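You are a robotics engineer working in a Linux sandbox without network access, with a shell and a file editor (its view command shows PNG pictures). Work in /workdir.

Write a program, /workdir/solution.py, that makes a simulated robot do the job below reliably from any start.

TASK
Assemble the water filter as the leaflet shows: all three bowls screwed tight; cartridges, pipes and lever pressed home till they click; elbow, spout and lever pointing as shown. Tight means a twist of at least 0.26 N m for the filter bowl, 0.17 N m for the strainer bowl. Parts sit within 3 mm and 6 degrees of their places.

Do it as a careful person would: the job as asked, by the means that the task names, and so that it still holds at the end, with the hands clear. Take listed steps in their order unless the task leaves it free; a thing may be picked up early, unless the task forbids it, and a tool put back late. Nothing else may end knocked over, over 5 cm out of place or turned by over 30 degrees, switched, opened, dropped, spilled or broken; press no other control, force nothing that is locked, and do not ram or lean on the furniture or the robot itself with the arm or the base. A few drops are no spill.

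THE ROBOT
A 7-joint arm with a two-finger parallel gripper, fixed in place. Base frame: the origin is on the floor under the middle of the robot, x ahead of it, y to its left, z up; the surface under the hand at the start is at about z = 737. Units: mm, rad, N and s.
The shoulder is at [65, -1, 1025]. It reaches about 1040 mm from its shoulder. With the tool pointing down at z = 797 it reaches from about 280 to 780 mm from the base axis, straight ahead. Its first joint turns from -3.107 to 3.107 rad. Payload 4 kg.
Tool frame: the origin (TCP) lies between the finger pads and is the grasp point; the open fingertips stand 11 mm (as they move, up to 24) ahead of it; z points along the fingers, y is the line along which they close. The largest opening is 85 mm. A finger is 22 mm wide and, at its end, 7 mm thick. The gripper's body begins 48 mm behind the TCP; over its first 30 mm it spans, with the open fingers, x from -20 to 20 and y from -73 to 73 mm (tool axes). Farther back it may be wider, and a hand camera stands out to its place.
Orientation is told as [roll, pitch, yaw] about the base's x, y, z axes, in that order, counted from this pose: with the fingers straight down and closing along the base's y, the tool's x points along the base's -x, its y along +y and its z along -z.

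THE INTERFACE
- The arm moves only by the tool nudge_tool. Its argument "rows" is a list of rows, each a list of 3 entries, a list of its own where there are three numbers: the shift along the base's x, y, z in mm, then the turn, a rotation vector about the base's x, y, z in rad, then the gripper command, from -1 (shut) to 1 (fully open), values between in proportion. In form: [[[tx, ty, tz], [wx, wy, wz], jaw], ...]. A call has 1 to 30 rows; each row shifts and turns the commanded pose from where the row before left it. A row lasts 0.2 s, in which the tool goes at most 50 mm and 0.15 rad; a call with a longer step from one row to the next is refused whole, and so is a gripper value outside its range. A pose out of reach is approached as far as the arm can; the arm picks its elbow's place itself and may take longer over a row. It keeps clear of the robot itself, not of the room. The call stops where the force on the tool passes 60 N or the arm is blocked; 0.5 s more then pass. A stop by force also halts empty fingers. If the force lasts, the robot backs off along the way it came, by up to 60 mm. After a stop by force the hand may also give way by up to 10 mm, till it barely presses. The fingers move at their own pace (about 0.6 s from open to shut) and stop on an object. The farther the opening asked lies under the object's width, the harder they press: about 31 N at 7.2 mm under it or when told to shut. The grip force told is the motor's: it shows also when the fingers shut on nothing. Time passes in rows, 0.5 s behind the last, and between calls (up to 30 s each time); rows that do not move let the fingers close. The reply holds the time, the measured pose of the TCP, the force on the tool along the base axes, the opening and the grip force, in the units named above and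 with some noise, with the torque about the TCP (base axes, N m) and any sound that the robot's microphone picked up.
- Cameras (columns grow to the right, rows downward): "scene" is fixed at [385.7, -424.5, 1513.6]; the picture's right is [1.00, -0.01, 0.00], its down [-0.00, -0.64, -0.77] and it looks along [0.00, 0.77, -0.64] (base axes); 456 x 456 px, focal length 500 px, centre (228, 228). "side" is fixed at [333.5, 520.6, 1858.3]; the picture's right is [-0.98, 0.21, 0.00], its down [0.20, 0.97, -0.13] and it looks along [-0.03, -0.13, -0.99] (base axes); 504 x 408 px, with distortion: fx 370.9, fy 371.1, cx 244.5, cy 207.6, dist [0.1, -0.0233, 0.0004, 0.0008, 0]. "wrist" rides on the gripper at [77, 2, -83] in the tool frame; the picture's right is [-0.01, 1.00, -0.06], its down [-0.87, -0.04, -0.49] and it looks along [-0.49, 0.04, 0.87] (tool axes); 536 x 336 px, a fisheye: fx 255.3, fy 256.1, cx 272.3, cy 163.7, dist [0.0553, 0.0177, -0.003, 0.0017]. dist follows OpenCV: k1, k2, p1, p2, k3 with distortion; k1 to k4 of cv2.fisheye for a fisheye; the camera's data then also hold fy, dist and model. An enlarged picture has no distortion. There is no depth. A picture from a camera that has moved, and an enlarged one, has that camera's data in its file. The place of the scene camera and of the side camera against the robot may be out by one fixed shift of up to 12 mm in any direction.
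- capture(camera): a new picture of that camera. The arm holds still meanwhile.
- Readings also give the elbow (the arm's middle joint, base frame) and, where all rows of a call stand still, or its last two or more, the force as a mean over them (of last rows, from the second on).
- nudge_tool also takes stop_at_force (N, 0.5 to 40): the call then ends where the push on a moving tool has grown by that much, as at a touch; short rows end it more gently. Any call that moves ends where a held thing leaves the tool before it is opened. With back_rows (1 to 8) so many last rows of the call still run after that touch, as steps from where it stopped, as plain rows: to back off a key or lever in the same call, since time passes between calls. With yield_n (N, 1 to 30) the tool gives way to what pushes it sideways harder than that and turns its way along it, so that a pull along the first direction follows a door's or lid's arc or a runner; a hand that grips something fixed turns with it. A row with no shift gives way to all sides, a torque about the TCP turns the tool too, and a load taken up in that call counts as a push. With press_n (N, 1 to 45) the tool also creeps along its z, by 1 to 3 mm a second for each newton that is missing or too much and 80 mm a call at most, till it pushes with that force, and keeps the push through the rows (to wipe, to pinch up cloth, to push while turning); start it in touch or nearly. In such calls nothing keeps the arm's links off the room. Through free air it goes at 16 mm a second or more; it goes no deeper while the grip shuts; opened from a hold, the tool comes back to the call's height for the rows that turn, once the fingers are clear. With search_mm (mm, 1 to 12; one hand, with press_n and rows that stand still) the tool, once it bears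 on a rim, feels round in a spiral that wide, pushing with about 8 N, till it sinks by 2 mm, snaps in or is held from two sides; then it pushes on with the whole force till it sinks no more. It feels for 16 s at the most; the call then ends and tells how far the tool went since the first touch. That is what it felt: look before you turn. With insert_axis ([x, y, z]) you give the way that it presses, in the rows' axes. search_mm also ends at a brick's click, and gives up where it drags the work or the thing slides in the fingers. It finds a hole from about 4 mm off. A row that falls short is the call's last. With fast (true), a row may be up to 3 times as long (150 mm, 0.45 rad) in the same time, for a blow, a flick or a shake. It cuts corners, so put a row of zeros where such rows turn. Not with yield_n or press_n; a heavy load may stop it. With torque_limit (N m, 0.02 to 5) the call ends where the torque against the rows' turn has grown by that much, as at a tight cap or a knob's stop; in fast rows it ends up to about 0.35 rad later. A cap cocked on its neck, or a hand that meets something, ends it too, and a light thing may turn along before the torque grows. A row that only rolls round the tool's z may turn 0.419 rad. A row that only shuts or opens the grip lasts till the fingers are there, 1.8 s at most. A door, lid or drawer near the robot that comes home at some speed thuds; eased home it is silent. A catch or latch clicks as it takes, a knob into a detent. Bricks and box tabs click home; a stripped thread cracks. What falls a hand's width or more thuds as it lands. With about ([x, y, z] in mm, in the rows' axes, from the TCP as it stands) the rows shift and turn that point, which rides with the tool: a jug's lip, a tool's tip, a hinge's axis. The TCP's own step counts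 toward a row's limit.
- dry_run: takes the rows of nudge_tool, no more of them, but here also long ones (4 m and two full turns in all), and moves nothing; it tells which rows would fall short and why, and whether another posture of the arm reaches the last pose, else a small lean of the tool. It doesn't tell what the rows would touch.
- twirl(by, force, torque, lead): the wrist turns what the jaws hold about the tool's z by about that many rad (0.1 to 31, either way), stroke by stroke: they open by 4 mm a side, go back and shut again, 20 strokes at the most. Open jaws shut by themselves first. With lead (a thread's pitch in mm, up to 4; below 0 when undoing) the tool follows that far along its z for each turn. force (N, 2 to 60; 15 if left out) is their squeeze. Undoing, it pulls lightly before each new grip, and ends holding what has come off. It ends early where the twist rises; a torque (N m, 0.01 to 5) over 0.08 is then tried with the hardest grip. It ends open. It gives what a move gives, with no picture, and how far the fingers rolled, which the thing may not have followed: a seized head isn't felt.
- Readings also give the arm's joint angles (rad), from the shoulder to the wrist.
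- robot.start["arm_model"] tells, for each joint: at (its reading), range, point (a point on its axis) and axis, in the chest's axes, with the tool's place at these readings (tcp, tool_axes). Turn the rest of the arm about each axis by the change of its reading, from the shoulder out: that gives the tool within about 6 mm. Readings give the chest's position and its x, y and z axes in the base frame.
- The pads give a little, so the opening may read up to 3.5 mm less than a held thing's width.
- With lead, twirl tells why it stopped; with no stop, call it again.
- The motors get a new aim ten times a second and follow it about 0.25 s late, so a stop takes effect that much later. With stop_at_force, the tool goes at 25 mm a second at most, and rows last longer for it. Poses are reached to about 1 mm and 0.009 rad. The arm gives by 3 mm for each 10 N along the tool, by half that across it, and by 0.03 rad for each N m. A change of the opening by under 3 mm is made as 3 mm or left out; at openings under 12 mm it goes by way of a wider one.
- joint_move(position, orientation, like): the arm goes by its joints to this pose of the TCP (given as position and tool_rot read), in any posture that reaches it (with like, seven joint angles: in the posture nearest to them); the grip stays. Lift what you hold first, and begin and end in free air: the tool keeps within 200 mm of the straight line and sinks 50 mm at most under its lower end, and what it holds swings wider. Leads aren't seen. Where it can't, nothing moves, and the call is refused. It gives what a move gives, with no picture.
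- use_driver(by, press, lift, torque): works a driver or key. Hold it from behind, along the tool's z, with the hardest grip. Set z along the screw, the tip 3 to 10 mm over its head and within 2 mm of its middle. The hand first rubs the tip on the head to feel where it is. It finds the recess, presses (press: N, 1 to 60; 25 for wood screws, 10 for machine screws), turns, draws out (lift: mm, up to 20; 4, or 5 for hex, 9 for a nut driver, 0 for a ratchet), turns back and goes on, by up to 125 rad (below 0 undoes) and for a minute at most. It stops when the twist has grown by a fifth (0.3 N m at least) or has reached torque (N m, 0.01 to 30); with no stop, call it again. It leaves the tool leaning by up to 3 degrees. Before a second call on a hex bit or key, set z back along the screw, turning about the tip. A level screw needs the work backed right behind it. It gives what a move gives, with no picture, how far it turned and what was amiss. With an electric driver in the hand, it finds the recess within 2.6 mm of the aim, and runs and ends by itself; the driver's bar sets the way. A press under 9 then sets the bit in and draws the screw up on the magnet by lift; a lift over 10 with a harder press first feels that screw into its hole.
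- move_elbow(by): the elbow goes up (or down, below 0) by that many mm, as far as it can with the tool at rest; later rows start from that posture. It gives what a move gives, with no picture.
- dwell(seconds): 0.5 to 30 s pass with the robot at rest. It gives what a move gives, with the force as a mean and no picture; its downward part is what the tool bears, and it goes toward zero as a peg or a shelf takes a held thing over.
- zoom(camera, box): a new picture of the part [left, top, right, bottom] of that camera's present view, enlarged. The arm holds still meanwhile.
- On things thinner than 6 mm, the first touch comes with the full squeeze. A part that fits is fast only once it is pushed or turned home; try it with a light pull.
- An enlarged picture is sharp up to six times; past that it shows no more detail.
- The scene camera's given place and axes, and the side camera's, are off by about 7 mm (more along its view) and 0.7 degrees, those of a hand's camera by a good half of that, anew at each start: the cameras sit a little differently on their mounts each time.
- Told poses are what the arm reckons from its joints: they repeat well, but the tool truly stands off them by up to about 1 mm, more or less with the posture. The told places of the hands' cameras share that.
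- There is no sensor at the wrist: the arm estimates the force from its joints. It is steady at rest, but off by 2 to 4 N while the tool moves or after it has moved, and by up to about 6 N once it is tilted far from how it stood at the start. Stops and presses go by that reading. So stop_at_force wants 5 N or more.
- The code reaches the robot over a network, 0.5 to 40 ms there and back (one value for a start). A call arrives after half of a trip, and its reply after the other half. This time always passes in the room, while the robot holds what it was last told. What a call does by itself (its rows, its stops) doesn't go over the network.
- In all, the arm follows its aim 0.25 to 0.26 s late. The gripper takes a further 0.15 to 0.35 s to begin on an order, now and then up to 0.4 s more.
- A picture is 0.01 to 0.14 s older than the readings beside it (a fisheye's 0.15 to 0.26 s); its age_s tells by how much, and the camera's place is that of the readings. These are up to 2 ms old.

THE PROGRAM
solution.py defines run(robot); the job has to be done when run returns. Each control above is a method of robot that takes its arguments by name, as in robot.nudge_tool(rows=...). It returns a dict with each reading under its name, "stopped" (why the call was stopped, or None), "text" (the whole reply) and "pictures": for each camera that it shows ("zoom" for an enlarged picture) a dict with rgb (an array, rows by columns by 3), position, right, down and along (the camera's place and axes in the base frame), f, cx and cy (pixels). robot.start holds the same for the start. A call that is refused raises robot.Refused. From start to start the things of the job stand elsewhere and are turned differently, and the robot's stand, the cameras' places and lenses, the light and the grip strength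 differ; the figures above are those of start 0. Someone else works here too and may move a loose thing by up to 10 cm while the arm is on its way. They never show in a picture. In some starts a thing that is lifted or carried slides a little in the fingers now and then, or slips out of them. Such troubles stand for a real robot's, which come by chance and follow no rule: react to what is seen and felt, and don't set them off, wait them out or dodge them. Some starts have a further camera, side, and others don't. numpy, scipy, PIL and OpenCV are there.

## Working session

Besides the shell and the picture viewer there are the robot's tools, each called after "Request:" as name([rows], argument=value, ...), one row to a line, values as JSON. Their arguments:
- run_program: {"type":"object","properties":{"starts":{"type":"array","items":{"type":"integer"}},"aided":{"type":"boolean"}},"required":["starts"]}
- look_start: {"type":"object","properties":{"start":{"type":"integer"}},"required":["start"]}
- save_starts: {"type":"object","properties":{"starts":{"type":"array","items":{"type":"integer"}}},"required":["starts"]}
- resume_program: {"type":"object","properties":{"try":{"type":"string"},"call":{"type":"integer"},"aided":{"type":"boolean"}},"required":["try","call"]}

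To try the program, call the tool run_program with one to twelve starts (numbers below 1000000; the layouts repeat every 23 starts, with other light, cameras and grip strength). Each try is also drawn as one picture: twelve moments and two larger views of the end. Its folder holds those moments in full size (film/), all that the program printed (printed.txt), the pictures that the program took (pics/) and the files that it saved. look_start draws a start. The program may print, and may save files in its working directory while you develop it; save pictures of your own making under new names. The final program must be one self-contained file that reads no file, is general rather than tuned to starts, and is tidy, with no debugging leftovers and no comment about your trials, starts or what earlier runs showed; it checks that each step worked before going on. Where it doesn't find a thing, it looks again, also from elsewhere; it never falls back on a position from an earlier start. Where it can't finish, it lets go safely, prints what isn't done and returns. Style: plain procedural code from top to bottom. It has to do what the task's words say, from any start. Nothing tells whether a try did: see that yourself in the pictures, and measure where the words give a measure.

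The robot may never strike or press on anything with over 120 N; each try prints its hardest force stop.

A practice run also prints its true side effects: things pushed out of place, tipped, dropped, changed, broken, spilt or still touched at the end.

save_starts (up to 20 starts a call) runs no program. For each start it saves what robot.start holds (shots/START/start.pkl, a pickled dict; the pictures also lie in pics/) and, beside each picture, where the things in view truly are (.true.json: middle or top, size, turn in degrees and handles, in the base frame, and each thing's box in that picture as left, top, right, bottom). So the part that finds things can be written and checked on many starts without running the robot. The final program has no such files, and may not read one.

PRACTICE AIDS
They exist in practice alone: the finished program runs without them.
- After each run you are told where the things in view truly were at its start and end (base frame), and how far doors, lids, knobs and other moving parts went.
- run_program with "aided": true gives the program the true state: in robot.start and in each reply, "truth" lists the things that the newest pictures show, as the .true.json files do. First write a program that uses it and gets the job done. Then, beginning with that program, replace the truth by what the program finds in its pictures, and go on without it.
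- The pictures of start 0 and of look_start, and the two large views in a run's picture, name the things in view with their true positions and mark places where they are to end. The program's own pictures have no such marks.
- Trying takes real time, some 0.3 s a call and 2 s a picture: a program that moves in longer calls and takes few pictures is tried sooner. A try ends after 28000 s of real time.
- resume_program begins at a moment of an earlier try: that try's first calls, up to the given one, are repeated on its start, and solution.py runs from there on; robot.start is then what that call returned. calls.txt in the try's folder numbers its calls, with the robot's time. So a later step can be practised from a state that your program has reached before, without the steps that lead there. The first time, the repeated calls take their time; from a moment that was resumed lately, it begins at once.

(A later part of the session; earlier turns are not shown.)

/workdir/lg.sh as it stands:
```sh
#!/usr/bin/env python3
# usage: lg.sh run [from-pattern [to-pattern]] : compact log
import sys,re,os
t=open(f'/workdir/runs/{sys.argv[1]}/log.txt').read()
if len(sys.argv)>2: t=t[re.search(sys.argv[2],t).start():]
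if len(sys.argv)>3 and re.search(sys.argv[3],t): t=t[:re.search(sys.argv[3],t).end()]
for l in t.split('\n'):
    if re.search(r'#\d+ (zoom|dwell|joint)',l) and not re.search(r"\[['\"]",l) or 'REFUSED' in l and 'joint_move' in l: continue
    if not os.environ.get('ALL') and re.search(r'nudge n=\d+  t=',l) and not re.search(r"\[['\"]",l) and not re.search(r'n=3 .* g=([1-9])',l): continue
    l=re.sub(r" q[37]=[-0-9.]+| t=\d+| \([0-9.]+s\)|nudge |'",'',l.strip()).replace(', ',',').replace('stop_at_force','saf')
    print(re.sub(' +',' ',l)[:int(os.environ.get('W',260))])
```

Request:
run_program(starts=[0,1,2,3,5,7], aided=true)

```text
start 0: the program ran to its end; ended at 4137 s after 2147 calls; force stops 0; side effects: wf spout on the floor; picture: runs/017_start0/film.png
truly, at the start (base frame, mm): filter manifold middle [311.0, 361.0, 764.0], turned 136.0 degrees; seal ring middle [-32.0, 541.0, 753.0], turned -27.0 degrees; seal ring middle [50.0, 498.0, 753.0], turned -27.0 degrees; strainer gauze middle [279.0, 254.0, 759.0], turned 8.0 degrees; white cartridge middle [117.0, 375.0, 754.0], turned -73.0 degrees; black cartridge middle [137.0, 548.0, 754.0], turned -146.0 degrees; filter bowl middle [171.0, 783.0, 765.0], turned 118.0 degrees; filter bowl middle [68.0, 700.0, 765.0], turned 1.0 degrees; strainer bowl middle [353.0, 152.0, 756.0], turned -77.0 degrees; link pipe middle [482.0, 188.0, 773.0], turned 123.0 degrees; inlet elbow middle [663.0, 71.0, 744.0], turned -153.0 degrees; curved spout middle [561.0, 186.0, 820.0], turned -57.0 degrees; tap lever middle [719.0, 301.0, 748.0], turned 53.0 degrees; seal rest middle [9.0, 520.0, 744.0], turned -27.0 degrees; leaflet middle [454.0, 506.0, 862.0], turned -44.0 degrees
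truly, at the end (base frame, mm): filter manifold middle [310.0, 361.0, 764.0], turned 135.0 degrees; seal ring middle [244.0, 396.0, 772.0], turned -25.0 degrees; seal ring middle [304.0, 337.0, 772.0], turned -25.0 degrees; strainer gauze middle [358.0, 283.0, 793.0], turned 8.0 degrees; white cartridge middle [303.0, 337.0, 819.0], turned -29.0 degrees; black cartridge middle [244.0, 395.0, 818.0], turned -165.0 degrees; filter bowl middle [303.0, 337.0, 829.0], turned 174.0 degrees; filter bowl middle [244.0, 395.0, 829.0], turned 45.0 degrees; strainer bowl middle [357.0, 284.0, 799.0], turned -160.0 degrees; link pipe middle [320.0, 412.0, 803.0], turned 135.0 degrees; inlet elbow middle [438.0, 287.0, 799.0], turned 139.0 degrees; curved spout middle [192.0, 475.0, 3.0], turned 21.0 degrees; tap lever middle [252.0, 483.0, 787.0], turned 136.0 degrees; wire trivet middle [-92.0, 888.0, 763.0], turned -73.0 degrees; drip dish middle [-221.0, 817.0, 745.0], turned -24.0 degrees; seal rest middle [9.0, 520.0, 744.0], turned -27.0 degrees
Not done: curved spout

start 1: the program ran to its end; ended at 1602 s after 755 calls; force stops 0; side effects: none; picture: runs/017_start1/film.png
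truly, at the start (base frame, mm): filter manifold middle [365.0, 326.0, 759.0], turned -39.0 degrees; seal ring middle [54.0, 495.0, 747.0], turned -48.0 degrees; seal ring middle [112.0, 430.0, 747.0], turned -48.0 degrees; strainer gauze middle [327.0, 185.0, 754.0], turned 39.0 degrees; white cartridge middle [189.0, 707.0, 748.0], turned -125.0 degrees; black cartridge middle [180.0, 505.0, 748.0], turned 42.0 degrees; filter bowl middle [122.0, 588.0, 760.0], turned 53.0 degrees; filter bowl middle [299.0, 669.0, 760.0], turned -122.0 degrees; strainer bowl middle [504.0, 75.0, 751.0], turned 100.0 degrees; link pipe middle [600.0, 189.0, 769.0], turned 134.0 degrees; inlet elbow middle [729.0, 321.0, 738.0], turned -109.0 degrees; curved spout middle [679.0, 203.0, 816.0], turned -46.0 degrees; tap lever middle [567.0, 27.0, 742.0], turned 79.0 degrees; leaflet middle [495.0, 474.0, 855.0], turned -40.0 degrees; pipe rack middle [658.0, 173.0, 743.0], turned -46.0 degrees
truly, at the end (base frame, mm): filter manifold middle [366.0, 329.0, 759.0], turned -40.0 degrees; seal ring middle [372.0, 354.0, 768.0], turned -44.0 degrees; seal ring middle [436.0, 300.0, 768.0], turned -43.0 degrees; strainer gauze middle [312.0, 404.0, 788.0], turned 149.0 degrees; white cartridge middle [371.0, 354.0, 815.0], turned 139.0 degrees; black cartridge middle [435.0, 299.0, 815.0], turned -124.0 degrees; filter bowl middle [371.0, 354.0, 826.0], turned 18.0 degrees; filter bowl middle [435.0, 299.0, 826.0], turned 153.0 degrees; strainer bowl middle [312.0, 404.0, 795.0], turned -103.0 degrees; link pipe middle [360.0, 276.0, 799.0], turned 140.0 degrees; inlet elbow middle [231.0, 396.0, 795.0], turned -43.0 degrees; curved spout middle [518.0, 244.0, 847.0], turned -42.0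 degrees; tap lever middle [435.0, 208.0, 783.0], turned -35.0 degrees; pipe rack middle [657.0, 172.0, 743.0], turned -46.0 degrees; leaflet middle [495.0, 474.0, 855.0], turned -40.0 degrees
The water filter is assembled.

start 2: the program ran to its end; ended at 2171 s after 1002 calls; force stops 0; side effects: none; picture: runs/017_start2/film.png
truly, at the start (base frame, mm): filter manifold middle [453.0, 393.0, 771.0], turned -40.0 degrees; seal ring middle [129.0, 584.0, 759.0], turned -36.0 degrees; seal ring middle [203.0, 529.0, 759.0], turned -36.0 degrees; strainer gauze middle [458.0, 231.0, 766.0], turned 135.0 degrees; white cartridge middle [336.0, 348.0, 760.0], turned 115.0 degrees; black cartridge middle [262.0, 407.0, 760.0], turned 98.0 degrees; filter bowl middle [196.0, 667.0, 772.0], turned -125.0 degrees; filter bowl middle [314.0, 761.0, 772.0], turned -38.0 degrees; strainer bowl middle [659.0, 119.0, 763.0], turned 109.0 degrees; link pipe middle [712.0, 217.0, 780.0], turned 130.0 degrees; inlet elbow middle [762.0, 362.0, 750.0], turned -71.0 degrees; curved spout middle [793.0, 226.0, 828.0], turned -50.0 degrees; tap lever middle [688.0, 11.0, 754.0], turned -116.0 degrees; yellow tray middle [769.0, -219.0, 758.0], turned -40.0 degrees; pipe rack middle [769.0, 197.0, 755.0], turned -50.0 degrees
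truly, at the end (base frame, mm): filter manifold middle [453.0, 393.0, 771.0], turned -40.0 degrees; seal ring middle [459.0, 419.0, 780.0], turned -45.0 degrees; seal ring middle [524.0, 366.0, 780.0], turned -32.0 degrees; strainer gauze middle [399.0, 468.0, 800.0], turned -130.0 degrees; white cartridge middle [458.0, 419.0, 827.0], turned 140.0 degrees; black cartridge middle [524.0, 365.0, 827.0], turned -55.0 degrees; filter bowl middle [524.0, 365.0, 838.0], turned -171.0 degrees; filter bowl middle [458.0, 419.0, 838.0], turned -99.0 degrees; strainer bowl middle [399.0, 468.0, 807.0], turned 52.0 degrees; link pipe middle [448.0, 340.0, 811.0], turned 140.0 degrees; inlet elbow middle [317.0, 458.0, 807.0], turned -39.0 degrees; curved spout middle [608.0, 311.0, 859.0], turned -40.0 degrees; tap lever middle [524.0, 274.0, 795.0], turned -39.0 degrees; pipe rack middle [752.0, 226.0, 755.0], turned -46.0 degrees; leaflet middle [566.0, 529.0, 876.0], turned -40.0 degrees
The water filter is assembled.

start 3: the program ran to its end; ended at 4020 s after 1842 calls; force stops 0; side effects: none; picture: runs/017_start3/film.png
truly, at the start (base frame, mm): filter manifold middle [492.0, 338.0, 774.0], turned -47.0 degrees; seal ring middle [194.0, 552.0, 765.0], turned -48.0 degrees; seal ring middle [259.0, 480.0, 765.0], turned -48.0 degrees; strainer gauze middle [473.0, 159.0, 770.0], turned 81.0 degrees; white cartridge middle [111.0, 635.0, 764.0], turned -8.0 degrees; black cartridge middle [325.0, 549.0, 764.0], turned -9.0 degrees; filter bowl middle [406.0, 635.0, 775.0], turned 36.0 degrees; filter bowl middle [231.0, 659.0, 775.0], turned -140.0 degrees; strainer bowl middle [380.0, 278.0, 766.0], turned -103.0 degrees; link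 pipe middle [716.0, 175.0, 784.0], turned 125.0 degrees; inlet elbow middle [655.0, 44.0, 754.0], turned 38.0 degrees; curved spout middle [793.0, 176.0, 829.0], turned -55.0 degrees; tap lever middle [679.0, -27.0, 758.0], turned 77.0 degrees
truly, at the end (base frame, mm): filter manifold middle [492.0, 338.0, 774.0], turned -47.0 degrees; seal ring middle [499.0, 361.0, 783.0], turned -50.0 degrees; seal ring middle [555.0, 302.0, 783.0], turned -50.0 degrees; strainer gauze middle [449.0, 416.0, 802.0], turned -175.0 degrees; white cartridge middle [500.0, 362.0, 828.0], turned 178.0 degrees; black cartridge middle [555.0, 302.0, 828.0], turned -60.0 degrees; filter bowl middle [500.0, 362.0, 838.0], turned -158.0 degrees; filter bowl middle [555.0, 302.0, 838.0], turned -41.0 degrees; strainer bowl middle [449.0, 416.0, 809.0], turned 0.0 degrees; link pipe middle [480.0, 288.0, 812.0], turned 133.0 degrees; inlet elbow middle [371.0, 417.0, 809.0], turned -48.0 degrees; curved spout middle [626.0, 237.0, 796.0], turned -96.0 degrees; tap lever middle [543.0, 216.0, 797.0], turned -47.0 degrees; seal rest middle [226.0, 516.0, 756.0], turned -48.0 degrees; leaflet middle [614.0, 470.0, 883.0], turned -47.0 degrees
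Not done: curved spout

start 5: the program ran to its end; ended at 2158 s after 1035 calls; force stops 0; side effects: none; picture: runs/017_start5/film.png
truly, at the start (base frame, mm): filter manifold middle [490.0, 183.0, 773.0], turned -46.0 degrees; seal ring middle [206.0, 324.0, 762.0], turned -46.0 degrees; seal ring middle [265.0, 263.0, 762.0], turned -46.0 degrees; strainer gauze middle [569.0, -89.0, 769.0], turned 30.0 degrees; white cartridge middle [213.0, 467.0, 763.0], turned 168.0 degrees; black cartridge middle [332.0, 412.0, 763.0], turned -24.0 degrees; filter bowl middle [91.0, 457.0, 774.0], turned 126.0 degrees; filter bowl middle [369.0, 497.0, 774.0], turned -112.0 degrees; strainer bowl middle [436.0, 63.0, 765.0], turned -132.0 degrees; link pipe middle [712.0, -4.0, 783.0], turned 129.0 degrees; inlet elbow middle [679.0, -145.0, 753.0], turned 125.0 degrees; curved spout middle [792.0, 3.0, 830.0], turned -51.0 degrees; tap lever middle [744.0, -153.0, 757.0], turned -44.0 degrees; leaflet middle [616.0, 306.0, 881.0], turned -46.0 degrees; seal rest middle [236.0, 294.0, 753.0], turned -46.0 degrees
truly, at the end (base frame, mm): filter manifold middle [489.0, 184.0, 773.0], turned -49.0 degrees; seal ring middle [498.0, 208.0, 782.0], turned -48.0 degrees; seal ring middle [553.0, 146.0, 782.0], turned -49.0 degrees; strainer gauze middle [448.0, 265.0, 802.0], turned 26.0 degrees; white cartridge middle [498.0, 208.0, 828.0], turned 130.0 degrees; black cartridge middle [553.0, 145.0, 828.0], turned -108.0 degrees; filter bowl middle [498.0, 208.0, 839.0], turned 19.0 degrees; filter bowl middle [553.0, 145.0, 839.0], turned 170.0 degrees; strainer bowl middle [447.0, 265.0, 809.0], turned 116.0 degrees; link pipe middle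 [475.0, 133.0, 813.0], turned 131.0 degrees; inlet elbow middle [366.0, 268.0, 809.0], turned -49.0 degrees; curved spout middle [564.0, 36.0, 776.0], turned -179.0 degrees; tap lever middle [538.0, 57.0, 797.0], turned -49.0 degrees; leaflet middle [616.0, 306.0, 881.0], turned -46.0 degrees; seal rest middle [236.0, 294.0, 753.0], turned -46.0 degrees; wire trivet middle [134.0, 681.0, 774.0], turned -80.0 degrees
Not done: curved spout

start 7: the program ran to its end; ended at 1493 s after 755 calls; force stops 0; side effects: none; picture: runs/017_start7/film.png
truly, at the start (base frame, mm): filter manifold middle [314.0, 315.0, 775.0], turned -41.0 degrees; seal ring middle [-12.0, 481.0, 763.0], turned -46.0 degrees; seal ring middle [53.0, 415.0, 763.0], turned -46.0 degrees; strainer gauze middle [652.0, 263.0, 771.0], turned 45.0 degrees; white cartridge middle [-16.0, 647.0, 764.0], turned -152.0 degrees; black cartridge middle [139.0, 501.0, 764.0], turned -38.0 degrees; filter bowl middle [190.0, 687.0, 776.0], turned -76.0 degrees; filter bowl middle [54.0, 573.0, 776.0], turned -147.0 degrees; strainer bowl middle [261.0, 193.0, 767.0], turned 21.0 degrees; link pipe middle [485.0, 143.0, 785.0], turned 124.0 degrees; inlet elbow middle [420.0, 86.0, 754.0], turned -129.0 degrees; curved spout middle [567.0, 143.0, 834.0], turned -56.0 degrees; tap lever middle [478.0, 28.0, 758.0], turned -54.0 degrees; leaflet middle [420.0, 474.0, 880.0], turned -39.0 degrees; seal rest middle [21.0, 448.0, 754.0], turned -46.0 degrees; pipe rack middle [540.0, 117.0, 759.0], turned -56.0 degrees
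truly, at the end (base frame, mm): filter manifold middle [314.0, 315.0, 775.0], turned -41.0 degrees; seal ring middle [320.0, 341.0, 784.0], turned -40.0 degrees; seal ring middle [384.0, 285.0, 784.0], turned -57.0 degrees; strainer gauze middle [260.0, 393.0, 805.0], turned 33.0 degrees; white cartridge middle [319.0, 341.0, 832.0], turned -56.0 degrees; black cartridge middle [385.0, 284.0, 832.0], turned -71.0 degrees; filter bowl middle [385.0, 284.0, 844.0], turned -2.0 degrees; filter bowl middle [319.0, 341.0, 844.0], turned -153.0 degrees; strainer bowl middle [260.0, 393.0, 812.0], turned 118.0 degrees; link pipe middle [307.0, 261.0, 816.0], turned 139.0 degrees; inlet elbow middle [176.0, 384.0, 812.0], turned -40.0 degrees; curved spout middle [469.0, 228.0, 865.0], turned -40.0 degrees; tap lever middle [382.0, 192.0, 800.0], turned -41.0 degrees; pipe rack middle [539.0, 116.0, 759.0], turned -56.0 degrees; leaflet middle [420.0, 474.0, 880.0], turned -39.0 degrees
The water filter is assembled.
```

```bash
cd /workdir; for s in 1 7; do echo "=== $s"; ./lg.sh 017_start$s | grep -E '^(>|STEP|TRUE|==)' | cut -c1-130; done
```

```text
=== 1
== checkpoint 0 54 real 492
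> plan_moves seal ring 1 [(0.2,tilt 0 w 58,True)] @63
> put_on_seat True foot [-0.2 0. 38.9] @79
> examine seal ring 1 True off [0. 0.1] foot 33.1 tilt 0.5 yaw -29.8 @89
STEP 0 seal ring True manifold moved 0.1 mm 0.0 deg
TRUE seal ring [-12.2 22.5 34.5] foot 32.6 tilt 0 yaw -3
== checkpoint 1 90 real 548
> plan_moves seal ring 2 [(0.3,tilt 12 w 58,True)] @102
> put_on_seat True foot [ 0.1 0.2 41.8] @119
> examine seal ring 2 True off [-0.7 0.9] foot 33.1 tilt 0.1 yaw -179.7 @129
STEP 1 seal ring True manifold moved 0.2 mm 0.0 deg
TRUE seal ring [68.4 23. 34.5] foot 32.6 tilt 0 yaw -3
== checkpoint 2 130 real 610
> plan_moves white cartridge [(0.9,tilt 75 w 32,True)] @139
> put_on_seat True foot [ 0.3 0.2 44.4] @157
> press True @159
> examine white cartridge True off [-0.1 -0.4] foot 31.8 tilt 0.5 yaw 179.9 @171
STEP 2 white cartridge True manifold moved 0.2 mm 0.0 deg
TRUE white cartridge [-13.1 21.8 80.1] foot 32.6 tilt 0 yaw 180
== checkpoint 3 172 real 713
> plan_moves black cartridge [(1.9,tilt 90 w 32,True)] @181
> put_on_seat True foot [ 0. -0.7 43.7] @202
> press True @204
> examine black cartridge True off [-0.3 0.4] foot 31.9 tilt 0.7 yaw -75.0 @216
STEP 3 black cartridge True manifold moved 0.1 mm 0.0 deg
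TRUE black cartridge [69.6 21.3 80.1] foot 32.6 tilt 1 yaw -83
== checkpoint 4 217 real 823
> plan_moves filter bowl 1 [(0.9,tilt 75 w 55,True)] @229
> put_on_seat True foot [-1.3 -0. 44.4] @250
> examine filter bowl 1 True off [ 0.1 -0.1] foot 44.4 tilt 0.1 yaw -179.8 @261
> clear_sweep filter bowl 1 5.34 @261
> screw_tight filter bowl 1 True @285
> examine filter bowl 1 True off [-0.1 -0.2] foot 37.3 tilt 0.1 yaw -179.8 @294
STEP 4 filter bowl True manifold moved 0.5 mm -0.0 deg
TRUE filter bowl [-12.8 21.6 90.8] foot 36.5 tilt 0 yaw 58
== checkpoint 5 295 real 1128
> plan_moves filter bowl 2 [(1.5,tilt 75 w 55,True)] @304
> put_on_seat True foot [ 0.4 -0.7 44.1] @327
> examine filter bowl 2 True off [-0.2 -0.2] foot 44.4 tilt 0.2 yaw -29.8 @339
> clear_sweep filter bowl 2 5.34 @339
> screw_tight filter bowl 2 True @365
> examine filter bowl 2 True off [0.1 0. ] foot 37.5 tilt 0.1 yaw -29.8 @374
STEP 5 filter bowl True manifold moved 2.1 mm -1.1 deg
TRUE filter bowl [69.8 21.8 90.8] foot 36.5 tilt 0 yaw 193
== checkpoint 6 375 real 1489
> plan_moves strainer gauze [(0.1,tilt 15 w 20,True)] @384
> put_on_seat True foot [ 0.3 -0.3 33.3] @401
> examine strainer gauze True off [-0.6 -0.2] foot 32.9 tilt 0.1 yaw 134.7 @412
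STEP 6 strainer gauze True manifold moved 0.6 mm 0.1 deg
TRUE strainer gauze [-87.8 21.7 53.9] foot 32.6 tilt 0 yaw 189
== checkpoint 7 413 real 1551
> plan_moves strainer bowl [(0.6,tilt 60 w 38,True)] @422
> put_on_seat True foot [-0.2 -0.6 38.7] @446
> examine strainer bowl True off [-0.2 -0.5] foot 37.1 tilt 0.2 yaw -149.8 @456
> clear_sweep strainer bowl 1.83 @456
> screw_tight strainer bowl True @496
> examine strainer bowl True off [ 0. -0.7] foot 32.5 tilt 0.2 yaw -149.8 @504
STEP 7 strainer bowl True manifold moved 1.0 mm -0.2 deg
TRUE strainer bowl [-87.5 22. 60.7] foot 32.6 tilt 0 yaw -63
== checkpoint 8 505 real 1964
> plan_moves link pipe [(0.9,tilt 0 w 12,True)] @514
> put_on_seat True foot [ 0.8 -0.1 37.8] @532
> press True @534
> examine link pipe True off [-0.2 0.4] foot 30.8 tilt 0.2 yaw -0.1 @544
STEP 8 link pipe True manifold moved 0.6 mm 0.0 deg
TRUE link pipe [ 28.7 -43. 64.6] foot 32.6 tilt 0 yaw 180
== checkpoint 9 545 real 2055
> plan_moves inlet elbow [(5.4,tilt 75 w 12,False)] @555
> lay_down None @574
> plan_moves inlet elbow [(1.7,tilt 60 w 48,True)] @583
> put_on_seat True foot [-0.3 0.2 37. ] @600
> examine inlet elbow True off [ 0.2 -1.2] foot 34.9 tilt 1.6 yaw -80.8 @610
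> press True @622
> point_and_press inlet elbow True @624
> examine inlet elbow True off [-1. -0.1] foot 33.5 tilt 1.4 yaw 175.7 @632
STEP 9 inlet elbow True manifold moved 4.2 mm 1.2 deg
TRUE inlet elbow [-144.4 -34.9 60.7] foot 32.6 tilt 0 yaw -4
== checkpoint 10 633 real 2275
> plan_moves tap lever [(0.8,tilt 15 w 25,True)] @642
> put_on_seat True foot [-0.3 -0.6 43.4] @668
> examine tap lever True off [-0.1 0.3] foot 40.6 tilt 0.3 yaw -31.0 @678
> press True @691
> point_and_press tap lever True @693
> examine tap lever True off [-0.2 0.2] foot 39.4 tilt 0.6 yaw -85.0 @701
STEP 10 tap lever True manifold moved 4.7 mm -0.9 deg
TRUE tap lever [126.4 -46.1 49.1] foot 38.4 tilt 0 yaw 5
== checkpoint 11 702 real 2466
> plan_moves curved spout [(0.0,tilt 0 w 12,True)] @711
> put_on_seat True foot [ 0.5 0. 36.4] @728
> press True @730
> examine curved spout True off [ 0. -0.2] foot 32.4 tilt 0.2 yaw 0.3 @741
STEP 11 curved spout True manifold moved 2.1 mm -0.9 deg
=== 7
== checkpoint 0 54 real 497
> plan_moves seal ring 1 [(0.2,tilt 0 w 59,True)] @63
> put_on_seat True foot [-0.3 0.5 39. ] @80
> examine seal ring 1 True off [0.3 0.3] foot 33.3 tilt 0.9 yaw -30.0 @90
STEP 0 seal ring True manifold moved 0.1 mm 0.0 deg
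TRUE seal ring [-11.9 22.4 34.8] foot 32.9 tilt 0 yaw 1
== checkpoint 1 91 real 555
> plan_moves seal ring 2 [(0.2,tilt 12 w 59,True)] @103
> put_on_seat True foot [-0.5 0.1 38.8] @120
> examine seal ring 2 True off [-0.5 -0.1] foot 33.6 tilt 1.0 yaw 164.7 @130
STEP 1 seal ring True manifold moved 0.3 mm -0.0 deg
TRUE seal ring [69.4 22.9 34.8] foot 32.9 tilt 0 yaw -16
== checkpoint 2 131 real 617
> plan_moves white cartridge [(0.5,tilt 75 w 33,True)] @140
> put_on_seat True foot [ 0. 0.1 44.8] @158
> press True @160
> examine white cartridge True off [ 0. -0.2] foot 32.1 tilt 0.7 yaw -15.1 @171
STEP 2 white cartridge True manifold moved 0.4 mm -0.0 deg
TRUE white cartridge [-12.5 22.1 80.4] foot 32.9 tilt 1 yaw -15
== checkpoint 3 172 real 725
> plan_moves black cartridge [(0.8,tilt 75 w 33,True)] @181
> put_on_seat True foot [ 0. 0.2 45.4] @198
> press True @200
> examine black cartridge True off [0.1 0.1] foot 32.2 tilt 0.7 yaw -30.2 @211
STEP 3 black cartridge True manifold moved 0.5 mm -0.1 deg
TRUE black cartridge [69.5 22.6 80.4] foot 32.9 tilt 1 yaw -30
== checkpoint 4 212 real 833
> plan_moves filter bowl 1 [(0.3,tilt 60 w 56,True)] @227
> put_on_seat True foot [-0.4 -0.2 43.5] @252
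> examine filter bowl 1 True off [0. 0.] foot 43.1 tilt 0.1 yaw -180.0 @263
> clear_sweep filter bowl 1 5.39 @263
> screw_tight filter bowl 1 True @286
> examine filter bowl 1 True off [-0.1 0.1] foot 37.6 tilt 0.1 yaw -180.0 @294
STEP 4 filter bowl True manifold moved 0.3 mm 0.1 deg
TRUE filter bowl [-11.8 22.5 91.8] foot 37.7 tilt 0 yaw -112
== checkpoint 5 295 real 1055
> plan_moves filter bowl 2 [(1.1,tilt 75 w 56,True)] @304
> put_on_seat True foot [ 0. 0. 42.9] @327
> examine filter bowl 2 True off [-0.1 0. ] foot 42.9 tilt 0.1 yaw -29.6 @338
> clear_sweep filter bowl 2 5.34 @338
> screw_tight filter bowl 2 True @361
> examine filter bowl 2 True off [-0.2 0.2] foot 37.8 tilt 0.2 yaw -29.6 @369
STEP 5 filter bowl True manifold moved 0.3 mm 0.0 deg
TRUE filter bowl [70.5 22.3 91.8] foot 37.7 tilt 0 yaw 39
== checkpoint 6 370 real 1316
> plan_moves strainer gauze [(0.1,tilt 15 w 21,True)] @379
> put_on_seat True foot [-0.2 0.3 33.4] @397
> examine strainer gauze True off [0.1 0.5] foot 33.2 tilt 0.1 yaw -150.0 @407
STEP 6 strainer gauze True manifold moved 0.8 mm -0.1 deg
TRUE strainer gauze [-87.5 22.1 54.8] foot 32.9 tilt 0 yaw 74
== checkpoint 7 408 real 1377
> plan_moves strainer bowl [(2.1,tilt 75 w 39,True)] @417
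> put_on_seat True foot [ 0.5 -0.2 38.6] @440
> examine strainer bowl True off [0.4 0.1] foot 37.7 tilt 0.1 yaw -165.2 @451
> clear_sweep strainer bowl 1.88 @451
> screw_tight strainer bowl True @499
> examine strainer bowl True off [0.7 0.1] foot 32.6 tilt 0.4 yaw -165.2 @508
STEP 7 strainer bowl True manifold moved 0.6 mm 0.1 deg
TRUE strainer bowl [-86.9 22.4 61.4] foot 32.9 tilt 0 yaw 159
== checkpoint 8 509 real 1834
> plan_moves link pipe [(1.1,tilt 0 w 13,True)] @518
> put_on_seat True foot [-0.7 0.2 37.9] @535
> press True @537
> examine link pipe True off [ 0.1 -0.1] foot 31.2 tilt 0.3 yaw -0.2 @550
STEP 8 link pipe True manifold moved 0.6 mm -0.0 deg
TRUE link pipe [ 28.6 -42.8 65.2] foot 32.9 tilt 0 yaw 180
== checkpoint 9 551 real 1916
> plan_moves inlet elbow [(2.4,tilt 75 w 49,True)] @560
> put_on_seat True foot [ 1.2 1.5 37.1] @581
> examine inlet elbow True off [ 0.9 -0.5] foot 34.7 tilt 1.3 yaw -36.3 @592
> press True @604
> point_and_press inlet elbow True @606
> examine inlet elbow True off [-0.8 0.3] foot 33.5 tilt 1.5 yaw 180.0 @614
STEP 9 inlet elbow True manifold moved 2.3 mm 0.4 deg
TRUE inlet elbow [-144.3 -35.5 61.4] foot 32.9 tilt 0 yaw 0
== checkpoint 10 615 real 2076
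> plan_moves tap lever [(0.5,tilt 0 w 25,True)] @624
> put_on_seat True foot [ 0.4 0.5 43.6] @651
> press True @653
> examine tap lever True off [-0.7 -0.2] foot 39.8 tilt 0.6 yaw -90.7 @663
STEP 10 tap lever True manifold moved 3.1 mm 0.1 deg
TRUE tap lever [125.1 -45.7 50. ] foot 39.6 tilt 0 yaw -1
== checkpoint 11 664 real 2178
> plan_moves curved spout [(0.0,tilt 0 w 13,True)] @673
> put_on_seat True foot [ 0.4 -0.1 36.6] @690
> press True @692
> examine curved spout True off [-0.5 -0.2] foot 36.7 tilt 0.1 yaw 4.9 @703
> press False @716
> point_and_press curved spout False @718
> examine curved spout True off [-0.6 0.3] foot 33.4 tilt 0.4 yaw 5.1 @727
STEP 11 curved spout True manifold moved 2.5 mm -0.6 deg
```

View /workdir/runs/017_start1/film.png

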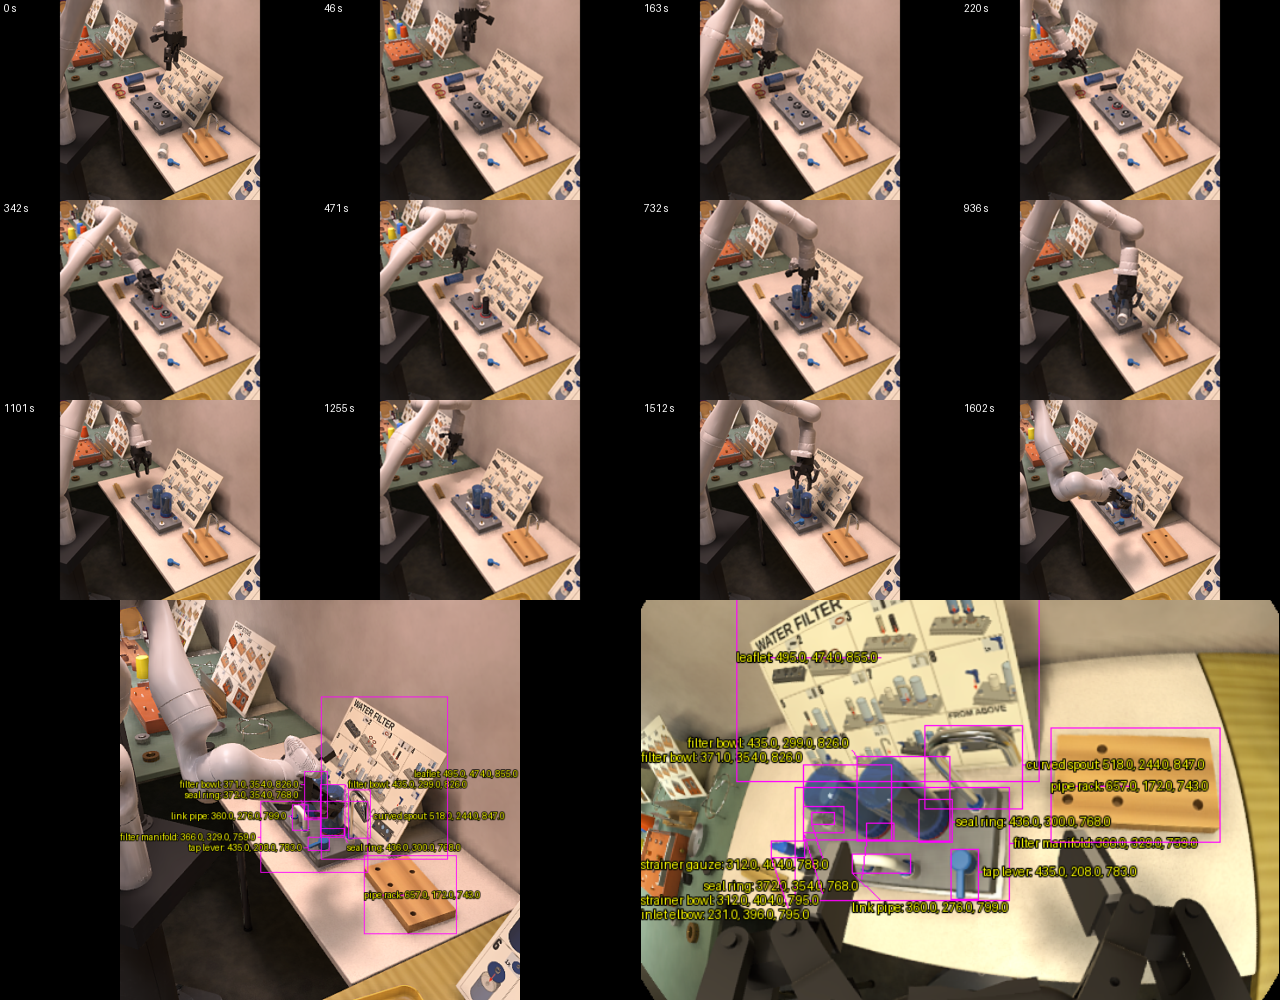

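```bash
cd /workdir && for s in 0 2 3 5; do echo "=== $s"; ./lg.sh 017_start$s '' 'checkpoint 11' | grep -E '^(>|STEP|TRUE)' | grep -vE 'clear_sweep|press True|screw_tight.*True|put_on_seat True' | sed -e 's/manifold moved/mv/' -e 's/examine //' -e 's/plan_moves/PM/' | grep -vE '^TRUE (seal|white|black|filter|strainer)' | cut -c1-110; done
```

```text
=== 0
> PM seal ring 1 [(0.3,tilt 0 w 57,True)] @63
> seal ring 1 True off [ 0.1 -0.1] foot 42.0 tilt 18.3 yaw -143.9 @90
> push_from_above seal ring 1 False @95
> seal ring 1 True off [ 0.1 -0.1] foot 33.4 tilt 0.6 yaw -143.9 @103
STEP 0 seal ring True mv 0.3 mm -0.0 deg
> PM seal ring 2 [(0.2,tilt 0 w 57,True)] @113
> seal ring 2 True off [ 1. -0.6] foot 33.5 tilt 1.0 yaw -165.2 @140
STEP 1 seal ring True mv 0.2 mm -0.0 deg
> PM white cartridge [(1.2,tilt 60 w 31,True)] @153
> white cartridge True off [-0.1 -0.2] foot 32.8 tilt 0.6 yaw -165.0 @183
STEP 2 white cartridge True mv 0.3 mm -0.0 deg
> PM black cartridge [(0.7,tilt 90 w 31,True)] @193
> black cartridge True off [-0. -0.] foot 32.7 tilt 0.3 yaw 60.1 @231
STEP 3 black cartridge True mv 0.1 mm 0.0 deg
> PM filter bowl 1 [(1.9,tilt 120 w 54,False)] @241
> lay_down None @258
> PM filter bowl 1 [(0.3,tilt 60 w 54,True)] @267
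> filter bowl 1 True off [-0.1 -0.1] foot 45.0 tilt 0.1 yaw 165.3 @301
> filter bowl 1 True off [ 0.1 -0.1] foot 37.9 tilt 0.1 yaw 165.3 @334
STEP 4 filter bowl True mv 0.2 mm -0.0 deg
> PM filter bowl 2 [(0.6,tilt 75 w 54,True)] @344
> filter bowl 2 True off [ 0. -0.] foot 44.7 tilt 0.1 yaw 44.6 @382
> filter bowl 2 True off [-0.2 -0.4] foot 37.8 tilt 0.1 yaw 44.6 @415
STEP 5 filter bowl True mv 0.2 mm -0.0 deg
> PM strainer gauze [(0.3,tilt 30 w 20,True)] @425
> strainer gauze True off [-0.5 -0.3] foot 33.6 tilt 0.1 yaw -165.0 @454
STEP 6 strainer gauze True mv 0.1 mm -0.0 deg
> PM strainer bowl [(1.2,tilt 45 w 37,True)] @464
> strainer bowl True off [ 0.2 -0. ] foot 38.6 tilt 0.0 yaw 179.9 @497
> strainer bowl True off [-0.4 -0.1] foot 33.7 tilt 0.3 yaw 179.9 @554
STEP 7 strainer bowl True mv 0.1 mm -0.1 deg
> PM link pipe [(1.7,tilt 0 w 12,True)] @564
> link pipe True off [0. 0.] foot 31.2 tilt 0.2 yaw -180.0 @596
STEP 8 link pipe True mv 0.2 mm 0.1 deg
TRUE link pipe [ 28.2 -43.1 65.3] foot 33.6 tilt 0 yaw -1
> PM inlet elbow [(2.0,tilt 75 w 47,True)] @606
> inlet elbow True off [-0. -0.6] foot 35.1 tilt 0.7 yaw -150.0 @635
> point_and_press inlet elbow True @649
> inlet elbow True off [-1. -0.5] foot 34.0 tilt 1.2 yaw -176.4 @657
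STEP 9 inlet elbow True mv 2.1 mm -0.1 deg
TRUE inlet elbow [-144.1 -37.9 61.4] foot 33.6 tilt 0 yaw 4
> PM tap lever [(1.0,tilt 0 w 24,True)] @667
> tap lever True off [-0.1 0.1] foot 39.0 tilt 0.1 yaw -89.4 @699
STEP 10 tap lever True mv 1.9 mm -0.0 deg
TRUE tap lever [125.7 -45.8 49.4] foot 39.5 tilt 0 yaw 1
=== 2
> PM seal ring 1 [(0.3,tilt 0 w 58,True)] @65
> seal ring 1 True off [0.5 0. ] foot 33.4 tilt 1.1 yaw 29.9 @92
STEP 0 seal ring True mv 0.3 mm 0.0 deg
> PM seal ring 2 [(0.1,tilt 0 w 58,True)] @102
> seal ring 2 True off [-0.1 0.1] foot 41.9 tilt 17.6 yaw -93.8 @129
> push_from_above seal ring 2 False @134
> seal ring 2 True off [-0.1 0.9] foot 33.7 tilt 0.3 yaw -93.8 @142
STEP 1 seal ring True mv 0.4 mm -0.0 deg
> PM white cartridge [(0.8,tilt 60 w 32,True)] @152
> white cartridge True off [-0.1 -0.3] foot 31.9 tilt 0.4 yaw 179.9 @182
STEP 2 white cartridge True mv 0.1 mm 0.0 deg
> PM black cartridge [(1.1,tilt 60 w 32,True)] @192
> black cartridge True off [-0.1 -0.5] foot 32.4 tilt 0.5 yaw -14.7 @223
STEP 3 black cartridge True mv 0.6 mm -0.1 deg
> PM filter bowl 1 [(0.4,tilt 75 w 55,True)] @233
> reach_for filter bowl 1 None @237
> grasp filter bowl 1 False @237
> PM filter bowl 2 [(2.1,tilt 60 w 55,True)] @246
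> filter bowl 2 True off [-0. 0.2] foot 42.9 tilt 0.2 yaw -105.4 @278
> filter bowl 2 True off [ 0.1 -0.2] foot 37.3 tilt 0.1 yaw -105.4 @309
STEP 4 filter bowl True mv 0.3 mm 0.1 deg
> PM filter bowl 1 [(0.6,tilt 75 w 55,True)] @319
> filter bowl 1 True off [0.1 0.3] foot 43.1 tilt 0.3 yaw -30.0 @353
> filter bowl 1 True off [0. 0.2] foot 37.4 tilt 0.0 yaw -30.1 @384
STEP 5 filter bowl True mv 0.5 mm 0.1 deg
> PM strainer gauze [(0.1,tilt 15 w 20,True)] @394
> strainer gauze True off [-0.1 -0.4] foot 33.3 tilt 0.6 yaw 135.0 @422
STEP 6 strainer gauze True mv 0.4 mm -0.1 deg
> PM strainer bowl [(0.6,tilt 60 w 38,True)] @432
> strainer bowl True off [-0. -0.2] foot 38.4 tilt 0.3 yaw -164.9 @464
> strainer bowl True off [ 0.2 -0. ] foot 32.3 tilt 0.4 yaw -164.9 @517
STEP 7 strainer bowl True mv 0.2 mm -0.1 deg
> PM link pipe [(0.9,tilt 0 w 12,True)] @528
> press False @549
> link pipe True off [-0.1 0.4] foot 32.2 tilt 0.2 yaw 0.0 @559
> press False @571
> point_and_press link pipe False @573
> link pipe True off [0. 0.4] foot 32.0 tilt 0.2 yaw 0.0 @581
> press False @586
> push_from_above link pipe False @587
> link pipe True off [ 0. -0.] foot 32.4 tilt 0.0 yaw -0.1 @595
> press False @607
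> point_and_press link pipe False @609
> link pipe True off [-0. 0.5] foot 31.9 tilt 0.3 yaw -0.1 @618
> push_from_above link pipe True @624
> link pipe True off [-0.1 0.3] foot 30.9 tilt 0.1 yaw 0.1 @632
STEP 8 link pipe True mv 0.4 mm 0.1 deg
TRUE link pipe [ 28.8 -42.4 65.8] foot 33.7 tilt 0 yaw 180
> PM inlet elbow [(6.5,tilt 70 w 12,False)] @643
> lay_down None @665
> PM inlet elbow [(1.7,tilt 60 w 48,True)] @674
> inlet elbow True off [ 0.6 -0.5] foot 33.4 tilt 1.8 yaw -83.8 @711
> press False @723
> point_and_press inlet elbow False @725
> inlet elbow True off [-0.5 0.4] foot 34.2 tilt 1.9 yaw -178.6 @733
> press False @738
> push_from_above inlet elbow False @739
> inlet elbow True off [-0.4 0.4] foot 33.3 tilt 1.5 yaw -178.5 @747
> press False @759
> point_and_press inlet elbow False @761
> inlet elbow True off [-0.3 0.5] foot 33.1 tilt 1.3 yaw 177.3 @769
> press False @774
> push_from_above inlet elbow False @775
> inlet elbow True off [-0.6 0.5] foot 33.6 tilt 1.5 yaw 176.7 @783
> point_and_press inlet elbow True @797
> inlet elbow True off [-0.3 0.4] foot 32.2 tilt 1.3 yaw 179.9 @805
STEP 9 inlet elbow True mv 1.3 mm 0.3 deg
TRUE inlet elbow [-143.7 -35. 61.9] foot 33.7 tilt 0 yaw 0
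> PM tap lever [(0.1,tilt 0 w 25,True)] @815
> press False @833
> tap lever True off [0. 0.4] foot 40.3 tilt 0.1 yaw -89.5 @843
> press False @855
> point_and_press tap lever False @857
> tap lever True off [-0.1 0.5] foot 40.2 tilt 0.2 yaw -91.7 @865
> press False @870
> push_from_above tap lever False @871
> tap lever True off [-0.4 0.3] foot 40.5 tilt 0.3 yaw -92.2 @879
> press False @891
> point_and_press tap lever False @893
> tap lever True off [-0.3 0.3] foot 40.3 tilt 0.1 yaw -90.1 @901
> push_from_above tap lever True @907
> tap lever True off [0.2 0.4] foot 39.5 tilt 0.3 yaw -89.8 @915
STEP 10 tap lever True mv 1.3 mm -0.3 deg
TRUE tap lever [126.5 -44.8 50.2] foot 39.5 tilt 0 yaw 1
=== 3
> PM seal ring 1 [(0.1,tilt 0 w 55,True)] @63
> seal ring 1 True off [-0.3 -0.8] foot 33.7 tilt 0.2 yaw 179.9 @90
STEP 0 seal ring True mv 0.5 mm 0.0 deg
> PM seal ring 2 [(0.1,tilt 0 w 55,True)] @100
> seal ring 2 True off [0.2 0.4] foot 33.6 tilt 1.6 yaw -179.9 @127
STEP 1 seal ring True mv 0.4 mm -0.0 deg
> PM white cartridge [(0.8,tilt 60 w 31,True)] @137
> white cartridge True off [-0.5 -0.8] foot 32.1 tilt 0.3 yaw -135.4 @168
STEP 2 white cartridge True mv 0.7 mm -0.0 deg
> PM black cartridge [(0.9,tilt 60 w 31,True)] @178
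> press False @199
> black cartridge True off [ 0.1 -0. ] foot 41.7 tilt 0.6 yaw -14.9 @211
> press False @216
> push_from_above black cartridge False @217
> black cartridge True off [ 0.1 -0.1] foot 36.8 tilt 0.1 yaw -14.9 @225
> push_from_above black cartridge True @231
> black cartridge True off [-0. -0.4] foot 32.5 tilt 0.1 yaw -14.9 @239
STEP 3 black cartridge True mv 0.3 mm -0.1 deg
> PM filter bowl 1 [(2.8,tilt 135 w 53,False)] @249
> lay_down None @268
> PM filter bowl 1 [(0.4,tilt 75 w 53,True)] @277
> filter bowl 1 True off [ 0.1 -0.3] foot 43.5 tilt 0.2 yaw -135.0 @310
> filter bowl 1 True off [ 0.4 -0.1] foot 37.9 tilt 0.2 yaw -135.0 @343
STEP 4 filter bowl True mv 0.5 mm 0.1 deg
> PM filter bowl 2 [(0.4,tilt 75 w 53,True)] @353
> filter bowl 2 True off [-0.2 0.4] foot 43.1 tilt 0.4 yaw -30.1 @387
> filter bowl 2 True off [0.3 0.4] foot 37.5 tilt 0.2 yaw -30.1 @418
STEP 5 filter bowl True mv 0.4 mm 0.1 deg
> PM strainer gauze [(0.1,tilt 15 w 19,True)] @428
> strainer gauze True off [-0.2 -0.1] foot 33.7 tilt 0.3 yaw 135.0 @455
STEP 6 strainer gauze True mv 0.5 mm -0.0 deg
> PM strainer bowl [(1.4,tilt 60 w 36,True)] @465
> reach_for strainer bowl None @469
> grasp strainer bowl False @469
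> PM strainer bowl [(1.2,tilt 45 w 36,True)] @478
> strainer bowl True off [ 0.2 -0.1] foot 39.5 tilt 0.5 yaw 179.5 @509
> strainer bowl True off [ 0.4 -0.4] foot 34.1 tilt 0.4 yaw 179.5 @557
STEP 7 strainer bowl True mv 0.7 mm 0.0 deg
> PM link pipe [(2.2,tilt 0 w 12,True)] @568
> link pipe True off [ 0. -0.] foot 30.3 tilt 0.2 yaw -0.0 @600
STEP 8 link pipe True mv 1.5 mm -0.0 deg
TRUE link pipe [ 29.3 -44.7 65. ] foot 33.6 tilt 0 yaw 180
> PM inlet elbow [(2.1,tilt 75 w 46,True)] @610
> inlet elbow True off [ 0.1 -1. ] foot 35.3 tilt 0.6 yaw -35.7 @638
> point_and_press inlet elbow True @652
> inlet elbow True off [-1.1 0.4] foot 34.7 tilt 0.9 yaw 176.1 @660
STEP 9 inlet elbow True mv 4.5 mm 2.9 deg
TRUE inlet elbow [-142.8 -34. 62. ] foot 33.6 tilt 0 yaw -4
> PM tap lever [(0.5,tilt 15 w 23,True)] @670
> press False @689
> tap lever True off [-0.2 0.4] foot 39.7 tilt 0.6 yaw -91.2 @699
> press False @711
> point_and_press tap lever False @713
> tap lever True off [-0. 0.6] foot 39.4 tilt 0.2 yaw -90.0 @721
> push_from_above tap lever True @727
> tap lever True off [0.3 0.4] foot 38.9 tilt 0.4 yaw -90.0 @735
STEP 10 tap lever True mv 5.3 mm -3.0 deg
TRUE tap lever [127.1 -46.5 49.8] foot 39.7 tilt 0 yaw 0
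=== 5
> PM seal ring 1 [(0.4,tilt 12 w 57,True)] @63
> seal ring 1 True off [-0.3 0.2] foot 33.7 tilt 1.2 yaw 149.9 @90
STEP 0 seal ring True mv 0.4 mm -0.0 deg
> PM seal ring 2 [(0.4,tilt 12 w 57,True)] @100
> seal ring 2 True off [-0.7 0.5] foot 34.0 tilt 1.2 yaw 134.9 @127
STEP 1 seal ring True mv 0.5 mm -0.0 deg
> PM white cartridge [(0.6,tilt 75 w 32,True)] @137
> white cartridge True off [ 0.2 -0.3] foot 32.5 tilt 0.0 yaw 179.6 @167
STEP 2 white cartridge True mv 0.7 mm 0.0 deg
> PM black cartridge [(0.7,tilt 75 w 32,True)] @177
> black cartridge True off [ 0.1 -0.5] foot 33.0 tilt 0.1 yaw -59.7 @210
STEP 3 black cartridge True mv 0.2 mm -0.0 deg
> PM filter bowl 1 [(2.1,tilt 60 w 54,True)] @229
> filter bowl 1 True off [ 0.5 -0.4] foot 45.1 tilt 0.2 yaw 165.1 @262
> filter bowl 1 True off [ 0.5 -0.2] foot 38.2 tilt 0.2 yaw 165.1 @294
STEP 4 filter bowl True mv 1.4 mm -0.4 deg
> PM filter bowl 2 [(0.9,tilt 45 w 54,True)] @304
> filter bowl 2 True off [-0.6 0. ] foot 44.1 tilt 0.3 yaw -45.9 @338
> filter bowl 2 True off [-0. -0.] foot 37.9 tilt 0.1 yaw -45.9 @372
STEP 5 filter bowl True mv 2.7 mm -2.0 deg
> PM strainer gauze [(0.1,tilt 0 w 20,True)] @382
> strainer gauze True off [ 0.3 -0.3] foot 33.1 tilt 0.5 yaw -150.0 @410
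STEP 6 strainer gauze True mv 1.0 mm -0.3 deg
> PM strainer bowl [(1.7,tilt 60 w 37,True)] @420
> strainer bowl True off [ 0.1 -0.6] foot 38.3 tilt 0.2 yaw 165.0 @453
> strainer bowl True off [-0.5 -1.1] foot 32.6 tilt 0.3 yaw 165.0 @499
STEP 7 strainer bowl True mv 1.8 mm -1.0 deg
> PM link pipe [(1.2,tilt 0 w 12,True)] @510
> link pipe True off [-0.1 -0.2] foot 31.4 tilt 0.0 yaw -0.0 @540
STEP 8 link pipe True mv 1.0 mm 0.8 deg
TRUE link pipe [ 28.6 -43.1 64.9] foot 32.5 tilt 0 yaw 179
> PM inlet elbow [(2.4,tilt 75 w 47,True)] @550
> inlet elbow True off [ 0.3 -0.6] foot 35.1 tilt 2.2 yaw -82.2 @579
> point_and_press inlet elbow True @593
> inlet elbow True off [-0.6 -0.4] foot 33.0 tilt 1.5 yaw -179.1 @601
STEP 9 inlet elbow True mv 2.8 mm -0.5 deg
TRUE inlet elbow [-144. -37.9 61. ] foot 32.5 tilt 0 yaw -0
> PM tap lever [(0.4,tilt 15 w 24,True)] @611
> tap lever True off [0.2 0.1] foot 39.7 tilt 0.5 yaw -89.7 @639
STEP 10 tap lever True mv 3.7 mm 0.5 deg
TRUE tap lever [126.7 -46.2 49.2] foot 38.4 tilt 0 yaw -1
```

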